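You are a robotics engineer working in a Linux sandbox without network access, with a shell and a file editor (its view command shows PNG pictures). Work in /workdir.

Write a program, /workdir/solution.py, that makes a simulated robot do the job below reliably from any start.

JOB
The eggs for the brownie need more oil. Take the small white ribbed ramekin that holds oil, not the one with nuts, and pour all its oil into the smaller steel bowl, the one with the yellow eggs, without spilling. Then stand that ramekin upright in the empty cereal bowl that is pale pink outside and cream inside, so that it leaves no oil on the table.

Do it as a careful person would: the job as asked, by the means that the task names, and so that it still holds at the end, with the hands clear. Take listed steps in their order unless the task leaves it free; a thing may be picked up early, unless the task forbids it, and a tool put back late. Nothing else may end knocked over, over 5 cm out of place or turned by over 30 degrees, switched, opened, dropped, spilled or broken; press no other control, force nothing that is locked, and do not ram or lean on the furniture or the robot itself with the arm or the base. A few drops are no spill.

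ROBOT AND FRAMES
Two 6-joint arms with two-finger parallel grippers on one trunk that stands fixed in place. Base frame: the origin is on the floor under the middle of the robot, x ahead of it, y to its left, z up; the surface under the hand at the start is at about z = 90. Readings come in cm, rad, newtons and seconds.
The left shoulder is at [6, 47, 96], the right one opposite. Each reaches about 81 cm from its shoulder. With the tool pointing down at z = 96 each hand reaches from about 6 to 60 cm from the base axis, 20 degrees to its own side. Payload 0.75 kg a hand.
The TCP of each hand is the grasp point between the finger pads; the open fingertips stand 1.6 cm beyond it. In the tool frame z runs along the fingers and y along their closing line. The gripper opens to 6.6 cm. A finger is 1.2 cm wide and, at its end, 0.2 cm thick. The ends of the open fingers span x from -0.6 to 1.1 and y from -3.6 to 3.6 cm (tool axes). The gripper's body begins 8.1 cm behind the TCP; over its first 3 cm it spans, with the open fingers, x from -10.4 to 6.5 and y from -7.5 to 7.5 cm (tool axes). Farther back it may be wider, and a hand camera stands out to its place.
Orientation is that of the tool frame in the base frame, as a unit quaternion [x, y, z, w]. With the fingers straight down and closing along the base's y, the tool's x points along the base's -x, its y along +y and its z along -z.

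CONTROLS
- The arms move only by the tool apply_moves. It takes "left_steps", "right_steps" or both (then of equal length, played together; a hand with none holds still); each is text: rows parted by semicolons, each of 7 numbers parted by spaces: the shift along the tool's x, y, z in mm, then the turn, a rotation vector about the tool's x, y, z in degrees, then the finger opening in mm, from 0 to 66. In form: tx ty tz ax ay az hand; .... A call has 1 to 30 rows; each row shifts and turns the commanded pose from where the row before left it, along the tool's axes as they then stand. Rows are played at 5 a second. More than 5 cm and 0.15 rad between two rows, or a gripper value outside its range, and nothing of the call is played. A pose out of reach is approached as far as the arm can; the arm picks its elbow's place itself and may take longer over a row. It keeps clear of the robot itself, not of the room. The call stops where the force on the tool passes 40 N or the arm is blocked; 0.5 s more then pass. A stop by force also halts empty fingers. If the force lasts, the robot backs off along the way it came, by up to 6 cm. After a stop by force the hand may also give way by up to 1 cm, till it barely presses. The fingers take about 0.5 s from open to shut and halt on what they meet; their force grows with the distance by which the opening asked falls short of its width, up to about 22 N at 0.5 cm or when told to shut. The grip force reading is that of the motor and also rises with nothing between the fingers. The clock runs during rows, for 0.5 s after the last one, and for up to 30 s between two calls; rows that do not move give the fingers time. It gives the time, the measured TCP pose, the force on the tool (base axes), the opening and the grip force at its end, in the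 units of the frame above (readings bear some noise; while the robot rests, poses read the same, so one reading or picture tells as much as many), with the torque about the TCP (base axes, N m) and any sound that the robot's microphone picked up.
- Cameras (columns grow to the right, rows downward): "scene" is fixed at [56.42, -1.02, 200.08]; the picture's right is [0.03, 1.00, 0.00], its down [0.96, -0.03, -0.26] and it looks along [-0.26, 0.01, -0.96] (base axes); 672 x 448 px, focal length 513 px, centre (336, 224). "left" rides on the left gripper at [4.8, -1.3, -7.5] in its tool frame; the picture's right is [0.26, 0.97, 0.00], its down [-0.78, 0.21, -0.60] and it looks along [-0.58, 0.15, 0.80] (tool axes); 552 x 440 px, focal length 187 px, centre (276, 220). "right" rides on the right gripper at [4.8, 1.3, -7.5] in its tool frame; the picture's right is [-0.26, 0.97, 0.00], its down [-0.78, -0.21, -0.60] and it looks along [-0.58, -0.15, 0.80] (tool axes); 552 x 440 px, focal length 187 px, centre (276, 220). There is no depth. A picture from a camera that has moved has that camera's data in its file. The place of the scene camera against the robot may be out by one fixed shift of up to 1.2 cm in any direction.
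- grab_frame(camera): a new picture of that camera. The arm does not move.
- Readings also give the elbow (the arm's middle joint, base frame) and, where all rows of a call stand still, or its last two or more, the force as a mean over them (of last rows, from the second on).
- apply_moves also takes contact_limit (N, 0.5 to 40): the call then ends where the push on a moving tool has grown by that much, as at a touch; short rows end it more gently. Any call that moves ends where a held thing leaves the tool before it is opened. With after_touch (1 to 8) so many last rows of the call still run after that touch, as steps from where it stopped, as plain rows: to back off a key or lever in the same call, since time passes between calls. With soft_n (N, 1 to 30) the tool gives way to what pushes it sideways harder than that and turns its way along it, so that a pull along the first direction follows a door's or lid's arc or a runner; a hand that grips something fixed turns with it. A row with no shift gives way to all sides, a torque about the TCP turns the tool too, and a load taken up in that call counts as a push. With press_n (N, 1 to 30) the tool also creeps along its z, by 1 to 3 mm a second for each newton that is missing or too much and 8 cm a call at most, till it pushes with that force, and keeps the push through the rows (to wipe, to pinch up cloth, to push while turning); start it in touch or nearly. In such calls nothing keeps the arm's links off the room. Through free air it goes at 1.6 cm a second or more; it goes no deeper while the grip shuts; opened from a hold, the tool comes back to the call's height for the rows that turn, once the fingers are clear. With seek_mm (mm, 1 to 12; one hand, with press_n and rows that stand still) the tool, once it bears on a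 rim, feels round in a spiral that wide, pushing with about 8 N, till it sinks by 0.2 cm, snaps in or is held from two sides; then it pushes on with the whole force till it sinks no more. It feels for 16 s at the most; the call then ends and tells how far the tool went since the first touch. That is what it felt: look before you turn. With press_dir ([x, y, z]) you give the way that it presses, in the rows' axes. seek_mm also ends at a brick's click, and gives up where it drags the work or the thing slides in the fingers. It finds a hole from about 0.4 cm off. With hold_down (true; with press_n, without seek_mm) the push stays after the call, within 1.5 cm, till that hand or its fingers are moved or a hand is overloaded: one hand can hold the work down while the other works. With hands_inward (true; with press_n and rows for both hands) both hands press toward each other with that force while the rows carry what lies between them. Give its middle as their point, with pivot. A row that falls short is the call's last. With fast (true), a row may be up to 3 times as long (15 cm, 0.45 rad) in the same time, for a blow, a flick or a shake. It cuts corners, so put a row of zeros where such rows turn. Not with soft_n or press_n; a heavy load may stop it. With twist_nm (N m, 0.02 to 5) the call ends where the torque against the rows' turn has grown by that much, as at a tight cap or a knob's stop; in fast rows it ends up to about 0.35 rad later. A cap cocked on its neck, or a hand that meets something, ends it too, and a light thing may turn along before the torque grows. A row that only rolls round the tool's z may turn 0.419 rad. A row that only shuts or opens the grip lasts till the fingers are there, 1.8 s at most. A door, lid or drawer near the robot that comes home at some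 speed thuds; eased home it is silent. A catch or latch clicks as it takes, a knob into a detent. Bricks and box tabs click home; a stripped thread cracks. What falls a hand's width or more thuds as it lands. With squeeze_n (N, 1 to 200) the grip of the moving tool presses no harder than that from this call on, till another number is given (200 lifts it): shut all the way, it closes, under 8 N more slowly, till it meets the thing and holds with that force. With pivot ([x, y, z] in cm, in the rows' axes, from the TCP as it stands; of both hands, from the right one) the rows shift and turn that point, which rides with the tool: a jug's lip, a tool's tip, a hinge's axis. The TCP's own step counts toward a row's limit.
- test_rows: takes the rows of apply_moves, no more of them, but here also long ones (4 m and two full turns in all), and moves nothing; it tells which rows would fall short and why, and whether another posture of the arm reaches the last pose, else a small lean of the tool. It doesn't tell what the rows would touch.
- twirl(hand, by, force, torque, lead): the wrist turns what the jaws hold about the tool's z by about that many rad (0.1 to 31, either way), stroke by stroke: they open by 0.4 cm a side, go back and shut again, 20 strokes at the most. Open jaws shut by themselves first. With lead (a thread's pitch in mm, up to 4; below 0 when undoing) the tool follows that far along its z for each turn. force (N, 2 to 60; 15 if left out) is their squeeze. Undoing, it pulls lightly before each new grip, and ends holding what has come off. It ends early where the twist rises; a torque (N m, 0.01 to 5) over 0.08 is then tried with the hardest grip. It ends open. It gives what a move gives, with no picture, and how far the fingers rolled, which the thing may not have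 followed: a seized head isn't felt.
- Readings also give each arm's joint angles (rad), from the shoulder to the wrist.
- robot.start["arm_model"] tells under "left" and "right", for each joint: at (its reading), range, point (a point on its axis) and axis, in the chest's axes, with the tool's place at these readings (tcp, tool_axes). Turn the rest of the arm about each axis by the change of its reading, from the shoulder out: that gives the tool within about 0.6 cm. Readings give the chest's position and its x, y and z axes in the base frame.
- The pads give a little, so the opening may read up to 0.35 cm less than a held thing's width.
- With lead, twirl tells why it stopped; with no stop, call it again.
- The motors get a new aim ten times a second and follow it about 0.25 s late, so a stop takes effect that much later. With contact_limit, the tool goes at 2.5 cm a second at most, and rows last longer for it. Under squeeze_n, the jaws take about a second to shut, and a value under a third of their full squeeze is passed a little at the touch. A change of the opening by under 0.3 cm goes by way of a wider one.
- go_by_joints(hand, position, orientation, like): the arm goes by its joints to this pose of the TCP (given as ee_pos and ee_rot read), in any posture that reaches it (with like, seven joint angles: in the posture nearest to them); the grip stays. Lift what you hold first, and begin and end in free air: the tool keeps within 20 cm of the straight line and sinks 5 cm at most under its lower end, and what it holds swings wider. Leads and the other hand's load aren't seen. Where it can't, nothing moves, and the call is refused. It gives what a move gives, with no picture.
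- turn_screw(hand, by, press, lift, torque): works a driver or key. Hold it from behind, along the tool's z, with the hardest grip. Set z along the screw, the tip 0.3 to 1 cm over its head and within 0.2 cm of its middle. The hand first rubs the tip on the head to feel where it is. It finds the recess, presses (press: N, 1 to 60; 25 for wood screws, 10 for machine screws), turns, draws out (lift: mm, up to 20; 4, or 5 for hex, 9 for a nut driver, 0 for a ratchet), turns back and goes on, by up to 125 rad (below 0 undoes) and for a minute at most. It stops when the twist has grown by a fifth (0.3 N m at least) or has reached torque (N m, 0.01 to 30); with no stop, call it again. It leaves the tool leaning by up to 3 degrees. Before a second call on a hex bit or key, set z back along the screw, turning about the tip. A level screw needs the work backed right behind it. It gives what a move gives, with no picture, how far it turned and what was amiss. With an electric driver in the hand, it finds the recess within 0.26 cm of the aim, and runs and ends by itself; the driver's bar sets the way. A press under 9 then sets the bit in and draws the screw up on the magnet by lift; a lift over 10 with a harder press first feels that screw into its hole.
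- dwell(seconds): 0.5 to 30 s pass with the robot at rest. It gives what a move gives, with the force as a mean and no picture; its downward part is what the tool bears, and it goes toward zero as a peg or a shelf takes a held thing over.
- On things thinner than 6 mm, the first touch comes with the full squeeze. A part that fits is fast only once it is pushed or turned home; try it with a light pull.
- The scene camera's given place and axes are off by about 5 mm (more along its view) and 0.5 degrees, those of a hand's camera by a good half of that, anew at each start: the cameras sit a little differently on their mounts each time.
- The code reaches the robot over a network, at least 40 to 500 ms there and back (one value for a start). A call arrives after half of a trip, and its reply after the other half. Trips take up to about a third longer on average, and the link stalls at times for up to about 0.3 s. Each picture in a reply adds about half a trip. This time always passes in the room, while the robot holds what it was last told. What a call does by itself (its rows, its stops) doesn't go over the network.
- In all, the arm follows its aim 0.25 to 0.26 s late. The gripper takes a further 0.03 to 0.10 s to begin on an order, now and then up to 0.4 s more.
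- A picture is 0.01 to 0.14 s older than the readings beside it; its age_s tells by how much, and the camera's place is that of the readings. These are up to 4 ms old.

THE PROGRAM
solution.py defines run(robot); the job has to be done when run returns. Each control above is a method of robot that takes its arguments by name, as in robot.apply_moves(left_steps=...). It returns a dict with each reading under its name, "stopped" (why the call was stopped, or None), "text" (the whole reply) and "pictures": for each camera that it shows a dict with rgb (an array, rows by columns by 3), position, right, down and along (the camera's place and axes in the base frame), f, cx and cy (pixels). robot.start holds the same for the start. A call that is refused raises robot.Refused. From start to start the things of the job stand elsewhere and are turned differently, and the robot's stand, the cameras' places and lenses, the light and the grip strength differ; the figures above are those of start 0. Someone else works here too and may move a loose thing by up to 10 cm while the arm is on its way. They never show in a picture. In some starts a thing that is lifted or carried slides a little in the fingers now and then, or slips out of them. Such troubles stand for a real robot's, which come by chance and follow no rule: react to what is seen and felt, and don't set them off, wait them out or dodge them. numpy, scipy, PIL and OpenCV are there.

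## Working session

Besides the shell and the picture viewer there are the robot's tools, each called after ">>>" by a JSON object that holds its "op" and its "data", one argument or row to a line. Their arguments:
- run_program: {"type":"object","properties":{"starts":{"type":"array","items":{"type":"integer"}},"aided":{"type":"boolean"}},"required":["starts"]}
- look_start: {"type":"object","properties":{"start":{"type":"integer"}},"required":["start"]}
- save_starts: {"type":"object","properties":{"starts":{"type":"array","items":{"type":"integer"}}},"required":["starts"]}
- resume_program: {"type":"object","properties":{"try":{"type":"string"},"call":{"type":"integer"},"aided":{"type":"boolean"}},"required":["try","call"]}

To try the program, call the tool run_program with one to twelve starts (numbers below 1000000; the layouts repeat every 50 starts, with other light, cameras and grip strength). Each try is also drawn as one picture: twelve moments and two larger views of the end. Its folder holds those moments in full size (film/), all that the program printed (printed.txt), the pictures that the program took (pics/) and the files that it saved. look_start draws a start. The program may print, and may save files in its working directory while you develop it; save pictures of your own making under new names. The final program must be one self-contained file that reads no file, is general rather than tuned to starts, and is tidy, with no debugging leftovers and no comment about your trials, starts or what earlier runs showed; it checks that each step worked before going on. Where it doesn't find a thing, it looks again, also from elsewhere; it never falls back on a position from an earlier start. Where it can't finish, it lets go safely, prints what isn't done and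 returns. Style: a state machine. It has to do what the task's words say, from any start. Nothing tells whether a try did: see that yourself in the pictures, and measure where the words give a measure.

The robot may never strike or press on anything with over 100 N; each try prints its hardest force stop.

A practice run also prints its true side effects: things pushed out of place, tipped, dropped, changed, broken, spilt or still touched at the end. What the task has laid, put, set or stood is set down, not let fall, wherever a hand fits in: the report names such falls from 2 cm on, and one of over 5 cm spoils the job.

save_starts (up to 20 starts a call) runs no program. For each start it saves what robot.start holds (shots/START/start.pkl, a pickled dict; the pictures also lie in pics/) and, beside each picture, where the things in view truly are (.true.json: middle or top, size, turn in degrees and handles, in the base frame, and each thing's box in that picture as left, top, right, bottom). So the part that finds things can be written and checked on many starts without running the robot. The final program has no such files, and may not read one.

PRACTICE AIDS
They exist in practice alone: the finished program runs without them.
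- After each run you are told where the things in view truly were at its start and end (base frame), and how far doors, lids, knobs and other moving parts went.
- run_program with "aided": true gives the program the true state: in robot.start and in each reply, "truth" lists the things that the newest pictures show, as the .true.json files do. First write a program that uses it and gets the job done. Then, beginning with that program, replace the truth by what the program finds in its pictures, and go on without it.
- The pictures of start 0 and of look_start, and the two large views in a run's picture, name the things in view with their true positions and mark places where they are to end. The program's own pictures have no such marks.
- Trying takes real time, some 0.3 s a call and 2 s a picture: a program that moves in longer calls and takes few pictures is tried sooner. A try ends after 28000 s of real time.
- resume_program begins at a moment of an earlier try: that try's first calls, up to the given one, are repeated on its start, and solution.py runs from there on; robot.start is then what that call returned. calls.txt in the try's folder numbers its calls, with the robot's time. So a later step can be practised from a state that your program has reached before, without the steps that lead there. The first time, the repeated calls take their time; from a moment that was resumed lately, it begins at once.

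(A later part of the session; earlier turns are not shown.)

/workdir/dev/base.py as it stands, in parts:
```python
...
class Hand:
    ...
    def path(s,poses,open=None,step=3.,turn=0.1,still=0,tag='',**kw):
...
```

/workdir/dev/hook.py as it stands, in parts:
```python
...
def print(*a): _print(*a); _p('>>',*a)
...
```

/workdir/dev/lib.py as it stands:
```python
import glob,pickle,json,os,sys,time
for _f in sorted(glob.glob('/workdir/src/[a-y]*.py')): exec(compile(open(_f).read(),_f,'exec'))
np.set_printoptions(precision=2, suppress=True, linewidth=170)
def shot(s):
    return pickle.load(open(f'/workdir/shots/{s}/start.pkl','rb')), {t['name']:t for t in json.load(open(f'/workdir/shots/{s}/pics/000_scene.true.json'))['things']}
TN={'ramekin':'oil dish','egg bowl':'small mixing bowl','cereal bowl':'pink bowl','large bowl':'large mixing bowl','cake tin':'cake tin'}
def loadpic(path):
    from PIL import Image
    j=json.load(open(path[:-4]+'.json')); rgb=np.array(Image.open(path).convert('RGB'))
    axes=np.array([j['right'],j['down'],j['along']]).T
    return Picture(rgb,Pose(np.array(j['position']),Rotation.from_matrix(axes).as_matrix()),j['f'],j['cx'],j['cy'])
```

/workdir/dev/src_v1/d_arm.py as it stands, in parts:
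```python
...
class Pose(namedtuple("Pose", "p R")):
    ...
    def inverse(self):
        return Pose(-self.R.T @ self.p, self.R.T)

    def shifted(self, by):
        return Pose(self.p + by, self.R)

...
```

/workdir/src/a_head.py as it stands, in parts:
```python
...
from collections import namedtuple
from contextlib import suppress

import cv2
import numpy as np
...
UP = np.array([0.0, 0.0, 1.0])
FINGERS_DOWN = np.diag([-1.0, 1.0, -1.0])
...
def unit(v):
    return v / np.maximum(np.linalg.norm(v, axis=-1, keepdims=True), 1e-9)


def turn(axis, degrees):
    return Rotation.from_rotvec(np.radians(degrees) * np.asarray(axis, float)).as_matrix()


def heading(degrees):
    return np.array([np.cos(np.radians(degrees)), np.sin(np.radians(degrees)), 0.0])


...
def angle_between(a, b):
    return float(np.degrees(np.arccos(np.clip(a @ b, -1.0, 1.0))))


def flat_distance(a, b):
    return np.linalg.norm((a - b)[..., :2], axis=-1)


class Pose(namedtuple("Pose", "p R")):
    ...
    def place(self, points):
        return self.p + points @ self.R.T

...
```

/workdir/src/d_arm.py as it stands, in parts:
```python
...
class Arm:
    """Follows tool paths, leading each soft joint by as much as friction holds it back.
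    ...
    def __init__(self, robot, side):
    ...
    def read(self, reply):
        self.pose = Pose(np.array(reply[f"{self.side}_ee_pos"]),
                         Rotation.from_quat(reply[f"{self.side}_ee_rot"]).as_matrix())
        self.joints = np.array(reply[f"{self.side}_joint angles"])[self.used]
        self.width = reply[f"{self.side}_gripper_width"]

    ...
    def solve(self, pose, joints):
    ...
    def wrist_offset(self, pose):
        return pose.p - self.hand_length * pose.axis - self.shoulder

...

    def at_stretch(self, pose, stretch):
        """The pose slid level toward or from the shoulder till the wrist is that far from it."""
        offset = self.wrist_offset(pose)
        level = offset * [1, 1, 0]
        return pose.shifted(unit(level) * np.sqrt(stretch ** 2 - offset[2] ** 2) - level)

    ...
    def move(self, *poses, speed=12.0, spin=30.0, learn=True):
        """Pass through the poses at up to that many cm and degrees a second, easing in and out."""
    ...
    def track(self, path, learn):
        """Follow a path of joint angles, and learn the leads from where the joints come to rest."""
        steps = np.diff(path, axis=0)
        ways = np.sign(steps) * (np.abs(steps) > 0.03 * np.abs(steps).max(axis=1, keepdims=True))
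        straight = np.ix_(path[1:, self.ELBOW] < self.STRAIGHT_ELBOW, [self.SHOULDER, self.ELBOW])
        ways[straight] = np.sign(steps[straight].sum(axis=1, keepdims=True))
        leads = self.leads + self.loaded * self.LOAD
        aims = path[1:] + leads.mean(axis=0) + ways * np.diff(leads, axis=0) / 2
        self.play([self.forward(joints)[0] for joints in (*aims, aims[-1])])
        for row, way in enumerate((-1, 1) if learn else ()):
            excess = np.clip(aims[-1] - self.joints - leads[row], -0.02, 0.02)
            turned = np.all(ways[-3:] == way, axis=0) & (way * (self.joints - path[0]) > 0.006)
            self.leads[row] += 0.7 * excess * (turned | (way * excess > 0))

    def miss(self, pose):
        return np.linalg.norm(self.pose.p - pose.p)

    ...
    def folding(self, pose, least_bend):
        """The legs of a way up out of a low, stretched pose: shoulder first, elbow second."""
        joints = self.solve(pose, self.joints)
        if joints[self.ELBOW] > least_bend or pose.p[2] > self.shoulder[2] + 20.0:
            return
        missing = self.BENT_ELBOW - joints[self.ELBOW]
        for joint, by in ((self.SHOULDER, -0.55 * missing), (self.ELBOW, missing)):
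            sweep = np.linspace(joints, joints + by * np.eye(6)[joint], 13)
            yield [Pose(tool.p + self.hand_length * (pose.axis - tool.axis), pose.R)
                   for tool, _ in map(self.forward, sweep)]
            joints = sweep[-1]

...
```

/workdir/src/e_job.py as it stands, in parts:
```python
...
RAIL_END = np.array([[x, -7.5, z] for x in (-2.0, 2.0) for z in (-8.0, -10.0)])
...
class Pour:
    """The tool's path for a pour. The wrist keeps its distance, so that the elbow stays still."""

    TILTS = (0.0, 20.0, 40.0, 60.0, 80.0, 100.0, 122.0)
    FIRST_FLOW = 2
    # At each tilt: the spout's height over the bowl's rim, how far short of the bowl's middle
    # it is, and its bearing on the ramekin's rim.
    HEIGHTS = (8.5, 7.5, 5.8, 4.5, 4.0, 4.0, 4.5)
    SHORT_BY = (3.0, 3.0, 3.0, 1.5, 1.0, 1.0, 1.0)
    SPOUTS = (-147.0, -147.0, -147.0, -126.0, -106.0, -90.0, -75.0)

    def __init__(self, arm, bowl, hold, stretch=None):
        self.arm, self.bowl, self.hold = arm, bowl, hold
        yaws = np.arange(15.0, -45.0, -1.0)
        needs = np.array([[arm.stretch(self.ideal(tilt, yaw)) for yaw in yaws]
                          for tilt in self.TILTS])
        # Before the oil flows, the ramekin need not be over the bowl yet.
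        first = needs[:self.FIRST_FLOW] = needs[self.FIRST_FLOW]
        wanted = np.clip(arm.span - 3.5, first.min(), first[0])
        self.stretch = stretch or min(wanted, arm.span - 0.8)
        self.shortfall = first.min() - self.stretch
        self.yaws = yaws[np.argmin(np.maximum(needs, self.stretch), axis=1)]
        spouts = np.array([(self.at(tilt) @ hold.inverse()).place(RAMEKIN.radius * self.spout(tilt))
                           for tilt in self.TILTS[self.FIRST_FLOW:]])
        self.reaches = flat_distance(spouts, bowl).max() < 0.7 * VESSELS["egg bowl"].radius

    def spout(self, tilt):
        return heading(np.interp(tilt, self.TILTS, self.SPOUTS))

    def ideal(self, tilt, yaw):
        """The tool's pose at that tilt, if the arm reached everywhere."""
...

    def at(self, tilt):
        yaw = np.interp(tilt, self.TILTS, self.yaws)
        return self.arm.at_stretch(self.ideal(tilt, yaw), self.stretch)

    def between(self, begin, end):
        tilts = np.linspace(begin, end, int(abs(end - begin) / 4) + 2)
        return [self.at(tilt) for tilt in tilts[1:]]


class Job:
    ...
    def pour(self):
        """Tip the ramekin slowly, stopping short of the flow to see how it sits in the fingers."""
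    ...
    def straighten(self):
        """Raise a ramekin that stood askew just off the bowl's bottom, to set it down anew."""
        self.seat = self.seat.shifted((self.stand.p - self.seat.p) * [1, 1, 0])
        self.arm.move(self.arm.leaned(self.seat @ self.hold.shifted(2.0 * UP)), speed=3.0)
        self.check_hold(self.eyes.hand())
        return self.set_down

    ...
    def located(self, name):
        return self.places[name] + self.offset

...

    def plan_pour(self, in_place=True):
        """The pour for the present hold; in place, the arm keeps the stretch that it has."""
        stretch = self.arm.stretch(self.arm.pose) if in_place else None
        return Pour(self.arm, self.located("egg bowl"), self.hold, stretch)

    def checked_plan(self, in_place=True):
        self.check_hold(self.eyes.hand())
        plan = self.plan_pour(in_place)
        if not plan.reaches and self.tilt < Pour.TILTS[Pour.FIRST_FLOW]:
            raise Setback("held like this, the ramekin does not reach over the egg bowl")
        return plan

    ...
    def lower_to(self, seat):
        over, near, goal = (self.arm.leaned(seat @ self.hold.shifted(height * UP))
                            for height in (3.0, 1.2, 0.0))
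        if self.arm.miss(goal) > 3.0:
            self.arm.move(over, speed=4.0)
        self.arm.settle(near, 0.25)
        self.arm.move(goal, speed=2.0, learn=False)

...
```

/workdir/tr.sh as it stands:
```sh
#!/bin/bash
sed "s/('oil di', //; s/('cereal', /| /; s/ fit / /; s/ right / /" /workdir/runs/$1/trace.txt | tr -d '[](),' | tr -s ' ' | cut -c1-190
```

```bash
cd /workdir && cat > dev/t_opt.py <<'E'
exec(open('/workdir/dev/lib.py').read())
class R: start=shot(0)[0]
A=Arm(R,'right')
def hold_at(L): return Pose(np.array([0.2,4.08,-0.7]),turn([0,1,0],-L)@FINGERS_DOWN)
print('q4 along present plans')
for bowl,L in (([48.2,8.9],34),([48.2,13.9],34),([48.2,13.9],27),([53.2,13.9],34),([53.2,13.9],42),([48.2,18.9],42)):
    P=Pour(A,np.r_[bowl,99.6],hold_at(L)); q=A.joints; Q=[]
    for t in np.arange(0,123,2): q=A.solve(P.at(t),q); Q.append(q)
    Q=np.array(Q)[::5]; print(bowl,L,'e %.2f'%Q[0,2],'q4',Q[:,4],'\n      q1',Q[:,1])
S=A.span-2.4; half=np.arccos(S/A.span)
for L in (27,34,42,50):
  print('lean',L)
  for tilt,H in ((42,5.7),(52,5),(65,4.4),(80,4),(100,4),(115,4.5)):
    row=[]
    for sp in (-160,-147,-135,-120,-105,-90,-75,-60):
      best=(0,0,0)
      for yaw in np.arange(-70,60,2.):
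        s=heading(sp); Rm=turn(UP,yaw)@turn(np.cross(UP,s),tilt)
        T=Pose(np.array([0,0,99.6+H])-4.5*Rm@s,Rm)@hold_at(L)
        up=max(102.6-T.place(RAIL_END)[:,2].min(),0); w=T.p-A.hand_length*T.axis+up*UP
        dz=w[2]-96; r=np.sqrt(S*S-dz*dz); D=-w[0]+np.sqrt(r*r-w[1]**2)
        az=np.arctan2(w[1],w[0]+D); el=np.arcsin(dz/S)-half-0.0
        f=np.array([np.cos(el)*np.cos(az),np.cos(el)*np.sin(az),np.sin(el)]); q4=np.arccos(f@T.axis)
        if q4>=0.45 and D>best[0]: best=(D,yaw,q4)
      row.append('%4d:%.1f(%3d)'%(sp,best[0],best[1]))
    print('  tilt',tilt,*row)
E
python dev/t_opt.py
```

```text
q4 along present plans
[48.2, 8.9] 34 e 1.00 q4 [1.1  0.96 0.82 0.7  0.61 0.64 0.73 0.74 0.78 0.83 0.89 0.92 0.97] 
      q1 [0.45 0.47 0.51 0.55 0.61 0.64 0.66 0.67 0.69 0.71 0.73 0.76 0.78]
[48.2, 13.9] 34 e 0.62 q4 [1.26 1.09 0.92 0.74 0.58 0.6  0.71 0.7  0.72 0.74 0.78 0.81 0.85] 
      q1 [0.68 0.7  0.73 0.77 0.82 0.85 0.87 0.89 0.9  0.92 0.94 0.96 0.98]
[48.2, 13.9] 27 e 0.52 q4 [1.45 1.28 1.11 0.92 0.74 0.67 0.66 0.68 0.75 0.78 0.84 0.86 0.89] 
      q1 [0.7  0.72 0.75 0.79 0.84 0.87 0.89 0.91 0.94 0.96 0.99 1.02 1.04]
[53.2, 13.9] 34 e 0.52 q4 [1.3  1.13 0.96 0.79 0.62 0.47 0.36 0.33 0.34 0.43 0.55 0.62 0.69] 
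      q1 [0.73 0.75 0.78 0.82 0.87 0.9  0.92 0.94 0.95 0.97 0.99 1.01 1.03]
[53.2, 13.9] 42 e 0.52 q4 [1.13 0.96 0.79 0.62 0.47 0.4  0.39 0.4  0.45 0.48 0.52 0.55 0.59] 
      q1 [0.76 0.79 0.82 0.87 0.92 0.94 0.96 0.96 0.96 0.97 0.98 1.   1.02]
[48.2, 18.9] 42 e 0.52 q4 [1.13 0.96 0.79 0.62 0.47 0.35 0.28 0.18 0.11 0.22 0.36 0.43 0.52] 
      q1 [0.76 0.79 0.82 0.87 0.92 0.94 0.96 0.96 0.96 0.97 0.98 1.   1.02]
lean 27
  tilt 42 -160:69.4(  8) -147:68.6(  2) -135:67.6( -4) -120:65.9(-12) -105:63.8(-20)  -90:61.3(-30)  -75:58.6(-40)  -60:55.7(-52)
  tilt 52 -160:72.0( 10) -147:71.3(  2) -135:70.4(-10) -120:68.7(-20) -105:66.7(-30)  -90:64.2(-42)  -75:61.4(-58)  -60:58.5(-70)
  tilt 65 -160:74.3( 12) -147:73.7(  6) -135:73.0( -2) -120:71.9(-16) -105:70.3(-32)  -90:68.3(-54)  -75:65.8(-70)  -60:62.5(-70)
  tilt 80 -160:76.2(  2) -147:76.1( -2) -135:75.6( -6) -120:74.7(-16) -105:73.3(-28)  -90:71.8(-44)  -75:70.4(-66)  -60:66.7(-70)
  tilt 100 -160:75.8(  2) -147:76.4( -6) -135:76.9(-16) -120:77.3(-30) -105:76.9(-36)  -90:75.7(-46)  -75:74.1(-60)  -60:71.1(-70)
  tilt 115 -160:74.1(  6) -147:75.3( -4) -135:76.3(-16) -120:77.3(-30) -105:78.1(-46)  -90:78.4(-66)  -75:77.3(-68)  -60:73.2(-70)
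lean 34
  tilt 42 -160:71.1( 12) -147:70.4(  4) -135:69.5(  0) -120:68.0( -8) -105:65.9(-14)  -90:63.4(-22)  -75:60.4(-28)  -60:57.3(-34)
  tilt 52 -160:72.9( 16) -147:72.5(  8) -135:71.8(  0) -120:70.4(-14) -105:68.3(-22)  -90:65.6(-34)  -75:62.4(-46)  -60:59.0(-60)
  tilt 65 -160:74.9( 12) -147:74.6(  8) -135:74.0(  2) -120:72.8( -8) -105:71.2(-22)  -90:69.0(-44)  -75:66.1(-60)  -60:62.8(-70)
  tilt 80 -160:75.8(  4) -147:76.1( -2) -135:76.0( -4) -120:75.2(-10) -105:73.7(-20)  -90:72.0(-36)  -75:70.4(-60)  -60:67.1(-70)
  tilt 100 -160:74.7(  8) -147:75.8( -2) -135:76.5(-10) -120:77.2(-24) -105:77.0(-30)  -90:75.4(-38)  -75:73.9(-54)  -60:71.8(-70)
  tilt 115 -160:72.8( 12) -147:74.4(  2) -135:75.7( -8) -120:77.1(-24) -105:78.0(-40)  -90:78.3(-58)  -75:76.5(-58)  -60:74.2(-70)
lean 42
  tilt 42 -160:72.4( 18) -147:72.1( 12) -135:71.5(  6) -120:70.2( -2) -105:68.3( -8)  -90:65.8(-14)  -75:62.8(-18)  -60:59.6(-22)
  tilt 52 -160:73.9( 18) -147:73.7( 12) -135:73.1(  8) -120:72.0( -2) -105:70.1(-16)  -90:67.4(-24)  -75:64.0(-34)  -60:60.1(-42)
  tilt 65 -160:75.2(  8) -147:75.3(  8) -135:74.9(  6) -120:73.9( -2) -105:72.2(-12)  -90:70.0(-34)  -75:66.7(-48)  -60:62.9(-66)
  tilt 80 -160:75.1(  8) -147:75.7(  2) -135:76.1( -4) -120:75.8( -6) -105:74.1(-12)  -90:72.4(-28)  -75:70.4(-52)  -60:67.2(-70)
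  tilt 100 -160:73.4( 14) -147:74.9(  6) -135:76.1( -4) -120:77.0(-16) -105:77.0(-42)  -90:75.7(-66)  -75:73.4(-46)  -60:71.8(-68)
  tilt 115 -160:71.3( 20) -147:73.4( 10) -135:75.1(  0) -120:76.8(-14) -105:77.8(-32)  -90:78.1(-56)  -75:75.6(-48)  -60:74.4(-68)
lean 50
  tilt 42 -160:73.4( 20) -147:73.4( 16) -135:73.0( 12) -120:72.1(  4) -105:70.5( -2)  -90:68.2( -6)  -75:65.3(-10)  -60:62.1(-12)
  tilt 52 -160:74.5( 16) -147:74.6( 14) -135:74.2( 12) -120:73.3(  6) -105:71.8( -6)  -90:69.2(-16)  -75:65.8(-24)  -60:61.8(-30)
  tilt 65 -160:74.8( 12) -147:75.3(  8) -135:75.5(  6) -120:74.8(  4) -105:73.2( -4)  -90:71.0(-22)  -75:67.6(-38)  -60:63.3(-52)
  tilt 80 -160:74.1( 14) -147:75.2(  8) -135:76.0(  2) -120:76.2( -2) -105:74.8( -6)  -90:72.6(-18)  -75:70.5(-44)  -60:66.9(-70)
  tilt 100 -160:72.0( 20) -147:74.0( 14) -135:75.6(  4) -120:76.9( -8) -105:77.0(-34)  -90:75.3(-60)  -75:72.9(-38)  -60:71.6(-66)
  tilt 115 -160:69.9( 30) -147:72.6( 20) -135:74.7( 10) -120:76.6( -6) -105:77.8(-24)  -90:77.8(-52)  -75:74.8(-40)  -60:73.5(-62)
```

```bash
cd /workdir && python - <<'E'
import sys; sys.path.insert(0,'dev'); from ed import F
def R(a,c): F('src/e_job.py').rep(a,c)
def A(a,c): F('src/d_arm.py').rep(a,c)
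A('''    def at_stretch(self''','''    def wrist_bend(self, pose):
        """The angle between the forearm and the fingers."""
        offset, stretch = self.wrist_offset(pose), self.stretch(pose)
        droop = np.degrees(np.arccos(min(stretch / self.span, 1.0)))
        return angle_between(turn(unit(np.cross(UP, offset)), droop) @ unit(offset), pose.axis)

    def at_stretch(self''')
A('''        for row, way in enumerate((-1, 1) if learn else ()):
''','''        if not learn or self.joints[self.ELBOW] < self.STRAIGHT_ELBOW:
            return
        for row, way in enumerate((-1, 1)):
''')
A('''        for joint, by in ((self.SHOULDER, -0.55 * missing), (self.ELBOW, missing)):
            sweep = np.linspace(joints, joints + by * np.eye(6)[joint], 13)
''','''        for shoulder, elbow in ((-0.55, -0.18), (0.0, 1.18)):
            sweep = joints + np.outer(np.linspace(0, missing, 13), [0, shoulder, elbow, 0, 0, 0])
''')
R('''    """The tool's path for a pour. The wrist keeps its distance, so that the elbow stays still."""
''','''    """The tool's path for a pour, along which the wrist stays bent and keeps its distance."""
''')
F('src/e_job.py').between('    def __init__(self, arm, bowl, hold','        spouts = np.array','''    def __init__(self, arm, bowl, hold, in_place=False):
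        """In place, the arm keeps the stretch that it has."""
        self.arm, self.bowl, self.hold = arm, bowl, hold
        needs = [arm.stretch(self.ideal(self.FIRST_FLOW, yaw)) for yaw in self.YAWS]
        # The spout may fall a little short before the arm is stretched any further.
        wanted = min(np.clip(arm.span - 3.5, min(needs), needs[0]), arm.span - 2.5)
        self.stretch = min(max(wanted, min(needs) - 1.0), arm.span - 0.8)
        if in_place:
            self.stretch = arm.stretch(arm.pose) - self.give(arm.pose)
        self.shortfall = min(needs) - (arm.span - 0.8)
        self.yaws = [self.best_yaw(max(tilt, self.FIRST_FLOW)) for tilt in self.TILTS]
''')
R('    FIRST_FLOW = 2\n','    FIRST_FLOW = 40.0\n    YAWS = range(15, -50, -1)\n')
R('for tilt in self.TILTS[self.FIRST_FLOW:]])','for tilt in self.TILTS if tilt >= self.FIRST_FLOW])')
R('self.tilt < Pour.TILTS[Pour.FIRST_FLOW]','self.tilt < Pour.FIRST_FLOW')
F('src/e_job.py').between('    def at(self, tilt):','    def between','''    def best_yaw(self, tilt):
        def drawbacks(yaw):
            pose = self.ideal(tilt, yaw)
            bend = self.arm.wrist_bend(self.arm.at_stretch(pose, self.stretch))
            return max(30.0 - bend, 0.0), max(self.arm.stretch(pose) - self.stretch, 1.5)

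        return min(self.YAWS, key=drawbacks)

    def give(self, pose):
        """A little stretch that grows with height, so that the elbow goes the shoulder's way."""
        return 0.03 * (self.arm.wrist_offset(pose)[2] - 28.0)

    def at(self, tilt):
        pose = self.ideal(tilt, np.interp(tilt, self.TILTS, self.yaws))
        return self.arm.at_stretch(pose, self.stretch + self.give(pose))

''')
F('src/e_job.py').between('    def plan_pour(self','    def checked_plan','''    def plan_pour(self, in_place=True):
        return Pour(self.arm, self.located("egg bowl"), self.hold, in_place)

''')
R('''        if self.arm.miss(goal) > 3.0:
            self.arm.move(over, speed=4.0)
''','''        self.arm.move(over, speed=4.0)
''')
R('self.hold.shifted(2.0 * UP)), speed=3.0)','self.hold.shifted(4.0 * UP)), speed=3.0)')
R("just off the bowl's bottom, to set","till the hand camera sees it, to set")
E
cat > dev/t_pour4.py <<'E'
exec(open('/workdir/dev/lib.py').read())
class R: start=shot(0)[0]
A=Arm(R,'right')
def hold_at(L): return Pose(np.array([0.2,4.08,-0.7]),turn([0,1,0],-L)@FINGERS_DOWN)
for bowl,Ls in (([48.2,-11.1],(34,15)),([48.2,3.9],(46,34,15)),([48.2,8.9],(34,20)),([53.2,8.9],(34,25)),([48.2,13.9],(34,27)),([53.2,13.9],(27,34,42)),([48.2,18.9],(34,42,48)),([53.2,18.9],(42,48))):
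  for L in Ls:
    b=np.r_[bowl,99.6]; H=hold_at(L); P=Pour(A,b,H); q=A.joints; Q=[]
    for t in np.arange(0,123,2): q=A.solve(P.at(t),q); Q.append(q)
    d=[flat_distance((P.at(t)@H.inverse()).place(4.5*P.spout(t)),b) for t in (42,60,80,100,122)]
    Q=np.array(Q); print(bowl,L,'ok' if P.reaches else 'NO','e %.2f %.2f'%(Q[0,2],Q[-1,2]),'q1max %.2f q4min %.2f'%(Q[:,1].max(),Q[:,4].min()),'dq %.2f'%abs(np.diff(Q,axis=0)).max(),P.yaws[2:],np.round(d,1))
E
python dev/t_pour4.py
```

```text
[48.2, -11.1] 34 ok e 1.79 1.81 q1max 0.32 q4min 0.51 dq 0.10 [15, 15, 2, -14, -32] [3.2 2.7 3.2 3.2 3.1]
[48.2, -11.1] 15 ok e 1.48 1.52 q1max 0.53 q4min 0.85 dq 0.06 [15, 15, 1, -14, -30] [3.  2.8 3.1 3.1 3.3]
[48.2, 3.9] 46 NO e 1.44 1.47 q1max 0.50 q4min 0.27 dq 0.48 [-28, 15, 3, -14, -33] [6.4 2.7 3.1 3.2 3.1]
[48.2, 3.9] 34 ok e 1.27 1.30 q1max 0.62 q4min 0.56 dq 0.08 [15, 15, 1, -15, -32] [3.2 2.9 3.1 3.1 3.3]
[48.2, 3.9] 15 ok e 0.85 0.91 q1max 0.86 q4min 1.01 dq 0.06 [15, 15, -2, -16, -33] [3.5 3.4 3.  3.3 3.2]
[48.2, 8.9] 34 ok e 1.00 1.05 q1max 0.76 q4min 0.60 dq 0.07 [15, 15, 1, -15, -33] [3.2 2.9 3.1 3.1 3. ]
[48.2, 8.9] 20 ok e 0.74 0.81 q1max 0.91 q4min 0.94 dq 0.05 [15, 10, -6, -20, -36] [4.5 3.5 3.  3.1 3.3]
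[53.2, 8.9] 34 ok e 0.77 0.83 q1max 0.88 q4min 0.66 dq 0.06 [15, 15, -2, -17, -34] [3.7 3.5 3.  3.2 3.3]
[53.2, 8.9] 25 ok e 0.52 0.63 q1max 1.00 q4min 0.90 dq 0.05 [15, 10, -6, -20, -37] [4.5 3.5 3.  3.1 3. ]
[48.2, 13.9] 34 ok e 0.75 0.81 q1max 0.89 q4min 0.66 dq 0.06 [15, 11, -5, -20, -37] [4.4 3.6 3.1 3.1 3.1]
[48.2, 13.9] 27 ok e 0.51 0.62 q1max 1.00 q4min 0.82 dq 0.05 [13, 8, -7, -21, -37] [4.6 3.4 3.  3.1 3.3]
[53.2, 13.9] 27 ok e 0.51 0.62 q1max 1.00 q4min 0.51 dq 0.06 [3, -11, -22, -32, -47] [7.2 4.3 3.1 3.  3.1]
[53.2, 13.9] 34 ok e 0.52 0.61 q1max 0.99 q4min 0.53 dq 0.06 [6, -1, -12, -25, -41] [5.4 3.5 3.1 3.1 3.2]
[53.2, 13.9] 42 ok e 0.61 0.68 q1max 0.94 q4min 0.55 dq 0.07 [15, 12, -4, -20, -37] [4.4 3.6 3.2 3.  3.1]
[48.2, 18.9] 34 ok e 0.52 0.61 q1max 0.99 q4min 0.51 dq 0.06 [6, -2, -16, -30, -45] [6.6 4.6 3.7 3.2 3.2]
[48.2, 18.9] 42 ok e 0.53 0.61 q1max 0.98 q4min 0.49 dq 0.07 [12, 6, -8, -23, -39] [5.  3.7 3.3 3.1 3.2]
[48.2, 18.9] 48 NO e 0.60 0.66 q1max 0.94 q4min -0.60 dq 1.56 [-27, 13, -3, -18, -36] [7.5 3.6 3.2 3.4 3.3]
[53.2, 18.9] 42 NO e 0.53 0.61 q1max 0.98 q4min 0.49 dq 0.07 [12, 6, -8, -24, -44] [7.8 6.4 6.  5.6 4.7]
[53.2, 18.9] 48 NO e 0.54 0.61 q1max 0.97 q4min 0.06 dq 1.11 [-27, 11, -2, -18, -38] [9.9 5.8 5.7 5.8 5.2]
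```

```bash
cd /workdir && python - <<'E'
import sys; sys.path.insert(0,'dev'); from ed import F
def R(a,c): F('src/e_job.py').rep(a,c)
F('src/a_head.py').rep('from contextlib import suppress\n','from contextlib import suppress\nfrom itertools import takewhile\n')
F('src/e_job.py').between('    def best_yaw(self, tilt):','    def give(','''    def best_yaw(self, tilt):
        """The first yaw that reaches, or else the one that does best with the wrist still bent."""
        def bent(yaw):
            return self.arm.wrist_bend(self.within_reach(self.ideal(tilt, yaw))) > 32.0

        return min(takewhile(bent, self.YAWS), default=self.YAWS[0],
                   key=lambda yaw: max(self.arm.stretch(self.ideal(tilt, yaw)), self.stretch))

''')
F('src/e_job.py').between('    def at(self, tilt):','    def between','''    def within_reach(self, pose):
        return self.arm.at_stretch(pose, self.stretch + self.give(pose))

    def at(self, tilt):
        return self.within_reach(self.ideal(tilt, np.interp(tilt, self.TILTS, self.yaws)))

''')
R('''        return heading(np.interp(tilt, self.TILTS, self.SPOUTS))
''','''        """Where on the rim the oil runs out; farther to the side if the fingers lie flat."""
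        flatness = max(angle_between(self.hold.axis, -UP) - 36.0, 0.0)
        aside = 2.5 * flatness * np.interp(tilt, (self.FIRST_FLOW, 80.0), (1.0, 0.0))
        return heading(np.interp(tilt, self.TILTS, self.SPOUTS) + aside)
''')
E
python dev/t_pour4.py
```

```text
[48.2, -11.1] 34 ok e 1.79 1.81 q1max 0.32 q4min 0.51 dq 0.10 [15, 11, -5, -19, -36] [3.1 2.1 1.6 1.8 1.8]
[48.2, -11.1] 15 ok e 1.48 1.52 q1max 0.53 q4min 0.85 dq 0.06 [15, 11, -4, -18, -34] [2.9 1.9 1.7 1.7 1.9]
[48.2, 3.9] 46 ok e 1.33 1.35 q1max 0.57 q4min 0.61 dq 0.06 [15, 10, 5, -12, -31] [3.2 2.1 1.6 1.8 1.7]
[48.2, 3.9] 34 ok e 1.27 1.30 q1max 0.62 q4min 0.56 dq 0.08 [15, 10, -6, -20, -37] [3.1 2.1 1.6 1.7 1.7]
[48.2, 3.9] 15 ok e 0.85 0.91 q1max 0.86 q4min 0.83 dq 0.08 [-1, 7, -7, -21, -37] [2.8 1.9 1.7 1.7 1.8]
[48.2, 8.9] 34 ok e 1.00 1.05 q1max 0.76 q4min 0.60 dq 0.07 [15, 9, -6, -20, -37] [3.1 2.  1.7 1.8 1.8]
[48.2, 8.9] 20 ok e 0.74 0.81 q1max 0.91 q4min 0.75 dq 0.07 [1, 0, -12, -25, -41] [3.9 2.  1.6 1.6 1.6]
[53.2, 8.9] 34 ok e 0.77 0.83 q1max 0.88 q4min 0.56 dq 0.07 [10, 5, -9, -23, -39] [3.5 2.1 1.7 1.6 1.8]
[53.2, 8.9] 25 ok e 0.52 0.63 q1max 1.00 q4min 0.71 dq 0.06 [3, -1, -12, -25, -41] [4.  2.  1.7 1.7 1.8]
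[48.2, 13.9] 34 ok e 0.75 0.81 q1max 0.89 q4min 0.53 dq 0.07 [9, 1, -14, -26, -42] [4.2 2.4 1.6 1.7 1.7]
[48.2, 13.9] 27 ok e 0.51 0.62 q1max 1.00 q4min 0.64 dq 0.06 [3, -4, -14, -26, -42] [4.3 2.  1.6 1.7 1.8]
[53.2, 13.9] 27 ok e 0.51 0.62 q1max 1.00 q4min 0.54 dq 0.05 [3, -8, -22, -38, -49] [7.2 4.5 3.1 1.8 2.5]
[53.2, 13.9] 34 ok e 0.52 0.61 q1max 0.99 q4min 0.54 dq 0.06 [6, 0, -15, -31, -47] [5.4 3.6 2.7 1.9 1.7]
[53.2, 13.9] 42 ok e 0.53 0.61 q1max 0.98 q4min 0.54 dq 0.06 [5, 2, -7, -23, -41] [4.6 3.1 2.3 2.  1.7]
[48.2, 18.9] 34 ok e 0.52 0.61 q1max 0.99 q4min 0.54 dq 0.06 [6, 0, -14, -31, -49] [6.6 4.7 4.  3.  2.3]
[48.2, 18.9] 42 ok e 0.53 0.61 q1max 0.98 q4min 0.54 dq 0.06 [5, 2, -7, -23, -43] [5.8 4.3 3.4 3.1 2.3]
[48.2, 18.9] 48 ok e 0.54 0.61 q1max 0.97 q4min 0.56 dq 0.06 [3, 3, -1, -17, -37] [5.6 4.2 3.1 3.2 2.7]
[53.2, 18.9] 42 NO e 0.53 0.61 q1max 0.98 q4min 0.55 dq 0.06 [5, 3, -7, -23, -43] [8.5 7.1 6.1 5.8 5. ]
[53.2, 18.9] 48 NO e 0.54 0.61 q1max 0.97 q4min 0.55 dq 0.05 [3, 3, -1, -17, -37] [8.4 7.  5.9 6.  5.4]
```

```bash
cd /workdir && ./mk.sh dev && awk 'length>100{print FILENAME": "FNR}' src/*.py; wc -l src/*.py solution.py; cat mk.sh; cat sm.sh; cp -r src dev/src_v7pre
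```

```text
  105 src/a_head.py
  101 src/b_find.py
  181 src/c_fit.py
  209 src/d_arm.py
  414 src/e_job.py
 1065 solution.py
 2075 total
#!/bin/bash
cd /workdir; cat src/[a-y]*.py > solution.py; [ "$1" = dev ] && cat dev/hook.py $2 >> solution.py; python3 -m py_compile solution.py
#!/bin/bash
for d in /workdir/runs/$1_start*; do r=$(basename $d); echo "--- $r"; /workdir/tr.sh $r | grep '>>' | sed 's,stopped in row [0-9]* right hand: ,,' | cut -c1-70 | uniq -c; /workdir/tr.sh $r | grep 'find' | tr '\n' ';' | sed 's/ find//g'; echo; /workdir/tr.sh $r | grep -o '^ [a-z]* \|sc 0\.[0-9]*' | grep -B1 sc | grep -v '^--' | tr -d '\n' | sed 's/ sc 0//g'; echo; /workdir/tr.sh $r | grep 'held' | sed -n '2p;$p' | sed 's/.*hold/hold/' | tr '\n' ';'; echo;  /workdir/tr.sh $r | sed -n '/== set_down/,$p' | grep 'pic' | tr '\n' ';'; echo; done
```

```bash
cd /workdir && cat src/e_job.py
```

```text
# ---------------------------------------------------------------- the job

RAMEKIN = VESSELS["full ramekin"]
# The tool in the ramekin's frame while it pinches the wall, from the steepest to the flattest way.
PINCHES = [Pose(np.array([0.3, 4.15, -0.7]), turn([0, 1, 0], -lean) @ FINGERS_DOWN)
           for lean in range(35, 51, 2)]
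# The parts of the hand that hang lowest, in the tool frame: fingertips, knuckles and camera.
LOW_PARTS = np.array([[x, side * y, z] for side in (-1, 1)
                      for x, y, z in ((0.5, 1.6, 1.6), (2.5, 6.5, -5.5), (7.0, 3.5, -8.0))])
# The end of the fingers' rail that swings lowest in a pour.
RAIL_END = np.array([[x, -7.5, z] for x in (-2.0, 2.0) for z in (-8.0, -10.0)])
RAMEKIN_BODY = np.array([RAMEKIN.radius * heading(angle) - depth * UP
                         for angle in range(0, 360, 15) for depth in (0.0, RAMEKIN.height)])
WIDE_OPEN = 6.6
TRAVEL_Z = TABLE_Z + 17.0
MAX_SETBACKS = 10
MAX_SEATINGS = 4


class Pour:
    """The tool's path for a pour, along which the wrist stays bent and keeps its distance."""

    TILTS = (0.0, 20.0, 40.0, 60.0, 80.0, 100.0, 122.0)
    FIRST_FLOW = 40.0
    YAWS = range(15, -50, -1)
    # At each tilt: the spout's height over the bowl's rim, how far short of the bowl's middle
    # it is, and its bearing on the ramekin's rim.
    HEIGHTS = (8.5, 7.5, 5.8, 4.5, 4.0, 4.0, 4.5)
    SHORT_BY = (3.0, 3.0, 3.0, 1.5, 1.0, 1.0, 1.0)
    SPOUTS = (-147.0, -147.0, -147.0, -126.0, -106.0, -90.0, -75.0)

    def __init__(self, arm, bowl, hold, in_place=False):
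        """In place, the arm keeps the stretch that it has."""
        self.arm, self.bowl, self.hold = arm, bowl, hold
        needs = [arm.stretch(self.ideal(self.FIRST_FLOW, yaw)) for yaw in self.YAWS]
        # The spout may fall a little short before the arm is stretched any further.
        wanted = min(np.clip(arm.span - 3.5, min(needs), needs[0]), arm.span - 2.5)
        self.stretch = min(max(wanted, min(needs) - 1.0), arm.span - 0.8)
        if in_place:
            self.stretch = arm.stretch(arm.pose) - self.give(arm.pose)
        self.shortfall = min(needs) - (arm.span - 0.8)
        self.yaws = [self.best_yaw(max(tilt, self.FIRST_FLOW)) for tilt in self.TILTS]
        spouts = np.array([(self.at(tilt) @ hold.inverse()).place(RAMEKIN.radius * self.spout(tilt))
                           for tilt in self.TILTS if tilt >= self.FIRST_FLOW])
        self.reaches = flat_distance(spouts, bowl).max() < 0.7 * VESSELS["egg bowl"].radius

    def spout(self, tilt):
        """Where on the rim the oil runs out; farther to the side if the fingers lie flat."""
        flatness = max(angle_between(self.hold.axis, -UP) - 36.0, 0.0)
        aside = 2.5 * flatness * np.interp(tilt, (self.FIRST_FLOW, 80.0), (1.0, 0.0))
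        return heading(np.interp(tilt, self.TILTS, self.SPOUTS) + aside)

    def ideal(self, tilt, yaw):
        """The tool's pose at that tilt, if the arm reached everywhere."""
        height = np.interp(tilt, self.TILTS, self.HEIGHTS)
        short_by = np.interp(tilt, self.TILTS, self.SHORT_BY)
        bearing, spout = self.arm.bearing(self.bowl), self.spout(tilt)
        R = turn(UP, bearing + yaw) @ turn(np.cross(UP, spout), tilt)
        place = standing(self.bowl, bearing).place([-short_by, 1.0, height])
        tool = Pose(place - RAMEKIN.radius * R @ spout, R) @ self.hold
        return tool.shifted(max(self.bowl[2] + 3.0 - tool.place(RAIL_END)[:, 2].min(), 0.0) * UP)

    def best_yaw(self, tilt):
        """The first yaw that reaches, or else the one that does best with the wrist still bent."""
        def bent(yaw):
            return self.arm.wrist_bend(self.within_reach(self.ideal(tilt, yaw))) > 32.0

        return min(takewhile(bent, self.YAWS), default=self.YAWS[0],
                   key=lambda yaw: max(self.arm.stretch(self.ideal(tilt, yaw)), self.stretch))

    def give(self, pose):
        """A little stretch that grows with height, so that the elbow goes the shoulder's way."""
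        return 0.03 * (self.arm.wrist_offset(pose)[2] - 28.0)

    def within_reach(self, pose):
        return self.arm.at_stretch(pose, self.stretch + self.give(pose))

    def at(self, tilt):
        return self.within_reach(self.ideal(tilt, np.interp(tilt, self.TILTS, self.yaws)))

    def between(self, begin, end):
        tilts = np.linspace(begin, end, int(abs(end - begin) / 4) + 2)
        return [self.at(tilt) for tilt in tilts[1:]]


class Job:
    """A state machine: each state does one step, checks it, and returns the next state."""

    def __init__(self, robot):
        self.robot = robot
        self.arm, self.idle_arm = Arm(robot, "right"), Arm(robot, "left")
        self.eyes = Eyes(robot, self.arm)
        self.places = {}            # where each vessel was last seen from above
        self.offset = np.zeros(3)   # from such a place to where the arm's readings have it
        self.stand = None           # where the ramekin stands, or last stood
        self.pinch = None           # the tool in the ramekin's frame, as it is to take hold
        self.hold = None            # the tool in the ramekin's frame, while it is held
        self.seat = None            # where the ramekin is to stand in the cereal bowl
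        self.oily = False           # oil has run over its lip, so it would mark the table
        self.emptied = False        # it has been held mouth down over the eggs
        self.drained = False        # no oil showed in it then
        self.seated = False         # it was seen upright in the cereal bowl
        self.setbacks = self.seatings = 0

    def run(self):
        state = self.survey
        while state:
            try:
                state = state()
            except (Setback, self.robot.Refused) as trouble:
                print(f"{state.__name__}: {trouble}")
                self.setbacks += 1
                state = self.recover if self.setbacks < MAX_SETBACKS + 4 else None
        if not self.drained:
            print("Not done: the oil has not all been poured into the egg bowl.")
        if not self.seated:
            print("Not done: the ramekin was not seen standing upright in the cereal bowl.")

    # ------------------------------------------------------------ states

    def survey(self):
        """Find the vessels with the scene camera or, failing that, with the hand camera."""
        self.idle_arm.park()
        self.withdraw()
        self.arm.grip(WIDE_OPEN)
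        needed = {self.ramekin_name} | (set() if self.emptied else {"egg bowl", "cereal bowl"})
        others = {name for name in VESSELS if "ramekin" not in name}
        found = set()
        for picture in self.overviews():
            found |= {name for name in (needed | others) - found if self.spot(name, picture)}
            if needed <= found:
                return self.approach
        raise Setback(f"no camera shows the {' or the '.join(sorted(needed - found))}")

    def approach(self):
        """Come down over the ramekin in two stages, measuring it at each."""
        self.pinch = self.best_pinch()
        centre = self.places[self.ramekin_name]
        bearing = self.best_bearing(centre)
        ramekin = standing(centre, bearing)
        self.travel(self.viewpoint(ramekin, 8.0), speed=12.0)
        ramekin = self.sight_ramekin(ramekin, bearing, ROUGH)
        self.arm.settle(self.viewpoint(ramekin, 4.5), 0.5)
        self.stand = self.sight_ramekin(ramekin, bearing, CLOSE)
        self.offset = np.clip(self.stand.p - centre, -1.8, 1.8)
        return self.grasp

    def grasp(self):
        """Lower the fingers astride the ramekin's wall, and shut them on it."""
        pinch = self.stand @ self.pinch
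        over = pinch.shifted(3.2 * self.stand.axis)
        self.arm.grip(1.6 if self.emptied else 3.0)
        self.arm.settle(self.arm.leaned(over), 0.4)
        if flat_distance(self.arm.pose.p, over.p) > 0.7:
            raise Setback("the fingers did not get over the ramekin's wall")
        self.arm.move(pinch.shifted(0.3 * UP), speed=3.0, learn=False)
        if self.arm.miss(pinch) > 1.3:
            raise Setback("the fingers did not get astride the ramekin's wall")
        self.arm.settle(pinch, 0.25)
        self.arm.grip(0.0, steps=3)
        if not self.arm.pinches():
            raise Setback("the fingers did not close on the ramekin's wall")
        self.hold, self.arm.loaded = self.pinch, True
        in_seat = self.seat is not None and flat_distance(self.stand.p, self.seat.p) < 1.2
        return self.straighten if in_seat else self.lift

    def lift(self):
        """Lift the ramekin a little and, if it sits well, up to the height for travel."""
        self.arm.move(self.arm.leaned(self.arm.pose.shifted(2.5 * UP)), speed=3.0)
        self.check_hold(self.eyes.hand())
        self.rise()
        return self.aim if self.emptied else self.carry

    def carry(self):
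        """Bring the ramekin to the egg bowl, and follow the bowl if it has been moved."""
        plan = self.checked_plan(in_place=False)
        self.travel(plan.at(0.0))
        self.relocate("egg bowl")
        return self.pour if flat_distance(self.located("egg bowl"), plan.bowl) < 1.5 else self.carry

    def pour(self):
        """Tip the ramekin slowly, stopping short of the flow to see how it sits in the fingers."""
        plan = self.plan_pour()
        self.arm.move(plan.at(0.0), *plan.between(0.0, 20.0), speed=6.0, spin=18.0)
        for tilt in (80.0, Pour.TILTS[-1]):
            plan = self.checked_plan()
            self.oily = True
            self.arm.move(*plan.between(self.tilt, tilt), speed=6.0, spin=12.0)
        return self.drain

    def drain(self):
        """Hold the ramekin mouth down till no more oil shows in it."""
        for _ in range(4):
            self.arm.wait(5.0)
            picture = self.eyes.hand()
            self.check_hold(picture)
            if self.tilt < 105:
                raise Setback("the ramekin is not mouth down")
            self.drained = mouth_colours(picture, self.held, RAMEKIN.radius)["yellow"] < 0.02
            if self.drained:
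                break
        self.emptied = True
        return self.level

    def level(self):
        """Turn the ramekin upright again along the way that it was tipped."""
        self.arm.move(*self.plan_pour().between(self.tilt, 0.0), speed=8.0, spin=32.0)
        return self.aim if self.emptied else self.recover

    def aim(self):
        """Hover over the cereal bowl, and measure it and the ramekin in the same pictures."""
        self.spot("cereal bowl", self.eyes.scene())
        centre = self.located("cereal bowl")
        bearing = self.best_bearing(centre)
        bowl = standing(centre, bearing)
        self.travel(self.viewpoint(bowl, 9.0))
        bowl = self.sight_bowl(bowl, bearing, ROUGH)
        self.arm.settle(self.viewpoint(bowl, 6.5), 0.4)
        bowl = self.sight_bowl(bowl, bearing, CLOSE)
        self.seat = bowl.shifted(0.15 * bowl.axis)
        return self.set_down

    def set_down(self):
        """Lower the ramekin to the bottom of the cereal bowl, and let go of it there."""
        self.lower_to(self.seat)
        if self.arm.miss(self.seat @ self.hold) > 0.8:
            raise Setback("the ramekin did not get down to its seat")
        self.stand = self.held
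        self.let_go()
        self.seatings += 1
        return self.verify

    def verify(self):
        """See that the ramekin stands upright at the bottom of the bowl, or else take it anew."""
        self.stand = measure(self.eyes.hand(), "empty ramekin", self.stand, CLOSE)
        self.seated = (angle_between(self.stand.axis, self.seat.axis) < 8.0
                       and self.stand.p[2] < self.seat.p[2] + 1.0)
        if self.seated or self.seatings >= MAX_SEATINGS:
            return self.withdraw
        self.places["empty ramekin"] = self.stand.p - self.offset
        self.pinch = self.best_pinch()
        return self.grasp

    def straighten(self):
        """Raise a ramekin that stood askew till the hand camera sees it, to set it down anew."""
        self.seat = self.seat.shifted((self.stand.p - self.seat.p) * [1, 1, 0])
        self.arm.move(self.arm.leaned(self.seat @ self.hold.shifted(4.0 * UP)), speed=3.0)
        self.check_hold(self.eyes.hand())
        return self.set_down

    def recover(self):
        """Take the job up from what the hand now holds, or wind it down after many setbacks."""
        spent = self.setbacks >= MAX_SETBACKS
        holding = self.hold is not None and self.arm.pinches()
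        if not holding or self.arm.miss(self.stand @ self.hold) < 1.3:
            self.let_go()
            finished = spent or self.seated or self.seatings >= MAX_SEATINGS
            return self.withdraw if finished else self.survey
        if self.oily and self.tilt > 30:
            return self.level
        if spent or not self.oily:
            return self.put_back
        if not self.emptied:
            return self.carry
        self.relocate("cereal bowl")
        return self.aim

    def put_back(self):
        """Stand the ramekin where it was picked up, to take it anew or to give up."""
        if flat_distance(self.held.p, self.stand.p) > 2.0:
            self.travel(self.viewpoint(self.stand, 7.0))
        self.lower_to(self.stand)
        self.let_go()
        return self.recover

    def withdraw(self):
        """Take the empty hand clear of everything; no state follows."""
        self.rise()
        self.arm.park()

    # ------------------------------------------------------------ what the states share

    @property
    def ramekin_name(self):
        return "empty ramekin" if self.emptied else "full ramekin"

    @property
    def held(self):
        return self.arm.pose @ self.hold.inverse()

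    @property
    def tilt(self):
        return angle_between(self.held.axis, UP)

    def located(self, name):
        return self.places[name] + self.offset

    def check_hold(self, picture):
        """See how the ramekin sits in the fingers.

        While it may still be stood on the table, a hold that has slid far is worth taking anew.
        """
        ramekin = measure(picture, "held ramekin", self.held, IN_FINGERS)
        self.hold = ramekin.inverse() @ self.arm.pose
        slid = self.hold.p[2] > 0.6 or angle_between(self.hold.axis, self.pinch.axis) > 19
        if slid and not self.oily and self.setbacks < MAX_SETBACKS / 2:
            raise Setback("the ramekin has slid in the fingers")

    def overviews(self):
        yield self.eyes.scene()
        yield self.eyes.scene()
        for bearing in (20.0, 35.0, 50.0, 65.0):
            place = self.arm.shoulder + 48.0 * heading(bearing) + 20.0 * UP
            self.arm.move(Pose(place, turn(UP, bearing) @ turn([0, 1, 0], -20.0) @ FINGERS_DOWN))
            yield self.eyes.hand()

    def spot(self, name, picture):
        """Note where the picture shows a vessel, and tell whether it does."""
        centre = find(picture, name, self.places.get(name))
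        if centre is not None:
            self.places[name] = centre
        return centre is not None

    def relocate(self, name):
        """See where a bowl stands now. If the arm hides it, go aside and look again."""
        if not self.spot(name, self.eyes.scene()):
            aside = np.r_[self.arm.shoulder[:2] + [34.0, 0.0], TRAVEL_Z + 2.0]
            self.travel(standing(aside, 0.0) @ self.hold)
            if not self.spot(name, self.eyes.scene()):
                raise Setback(f"the scene camera does not show the {name}")

    def sight_ramekin(self, ramekin, bearing, spread):
        name = self.ramekin_name
        last_seen = self.places[name]
        if self.spot(name, self.eyes.scene()) and flat_distance(self.places[name], last_seen) > 2.0:
            raise Setback("the ramekin has been moved")
        ramekin = measure(self.eyes.hand(), name, ramekin, spread)
        return standing(ramekin.p, bearing, ramekin.axis)

    def sight_bowl(self, bowl, bearing, spread):
        picture = self.eyes.hand()
        self.check_hold(picture)
        picture = picture.behind(self.held.place(RAMEKIN_BODY))
        bowl = measure(picture, "cereal bowl", bowl, spread, least_score=0.47)
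        return standing(bowl.p, bearing, bowl.axis)

    def best_pinch(self):
        """The steepest pinch, which holds best, that reaches all that is left to do."""
        def strain(pinch, name):
            vessel = standing(self.places[name], self.arm.bearing(self.places[name]) + 15.0)
            return self.arm.stretch(vessel @ pinch) - self.arm.easy_stretch

        def shortfall(pinch):
            pour = 0.0 if self.emptied else Pour(self.arm, self.places["egg bowl"], pinch).shortfall
            return max(strain(pinch, self.ramekin_name), pour, strain(pinch, "cereal bowl") + 2, 0)

        return min(PINCHES, key=shortfall)

    def best_bearing(self, centre):
        """The bearing from which the hand, at a ramekin there, has room and reaches best."""
        def rating(bearing):
            tool = standing(centre, bearing) @ (self.hold or self.pinch)
            parts = tool.place(LOW_PARTS)
            gaps = [np.maximum(flat_distance(parts, rim) - VESSELS[name].radius, (parts - rim) @ UP)
                    for name, rim in self.places.items()
                    if "ramekin" not in name and flat_distance(centre, rim) > 4.0]
            return np.min(gaps, initial=1.0), -max(self.arm.stretch(tool), self.arm.easy_stretch)

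        return max(self.arm.bearing(centre) + np.array([0, -15, 15, -30, 30, -45, 45]), key=rating)

    def viewpoint(self, vessel, height):
        """The tool that high over its place at a vessel, drawn back to see the near rim."""
        hold = self.hold or self.pinch
        back = 3.4 * max(hold.axis[0] - 0.36, 0.0) * (height - 4.5)
        return self.arm.leaned(vessel @ hold.shifted(np.array([-back, 0.0, height])))

    def plan_pour(self, in_place=True):
        return Pour(self.arm, self.located("egg bowl"), self.hold, in_place)

    def checked_plan(self, in_place=True):
        self.check_hold(self.eyes.hand())
        plan = self.plan_pour(in_place)
        if not plan.reaches and self.tilt < Pour.FIRST_FLOW:
            raise Setback("held like this, the ramekin does not reach over the egg bowl")
        return plan

    def rise(self):
        if self.arm.pose.p[2] < TRAVEL_Z - 2.0:
            self.arm.move(self.arm.raised(self.arm.pose, TRAVEL_Z), speed=6.0)
        self.arm.bend()

    def travel(self, goal, speed=8.0):
        """Go to the pose at a height where a held ramekin clears everything on the table."""
        self.rise()
        self.arm.reach(goal, TRAVEL_Z, speed)

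    def lower_to(self, seat):
        over, near, goal = (self.arm.leaned(seat @ self.hold.shifted(height * UP))
                            for height in (3.0, 1.2, 0.0))
        self.arm.move(over, speed=4.0)
        self.arm.settle(near, 0.25)
        self.arm.move(goal, speed=2.0, learn=False)

    def let_go(self):
        """Open the fingers only a little, as there may be no more room, and draw them upward."""
        self.hold, self.arm.loaded = None, False
        if self.arm.opening == 0.0:
            self.arm.grip(min(self.arm.width + 0.5, WIDE_OPEN))
        if self.arm.pose.p[2] < TABLE_Z + 9.0:
            self.arm.move(self.arm.leaned(self.arm.pose.shifted(5.5 * UP)), speed=3.0, learn=False)


def run(robot):
    Job(robot).run()
```

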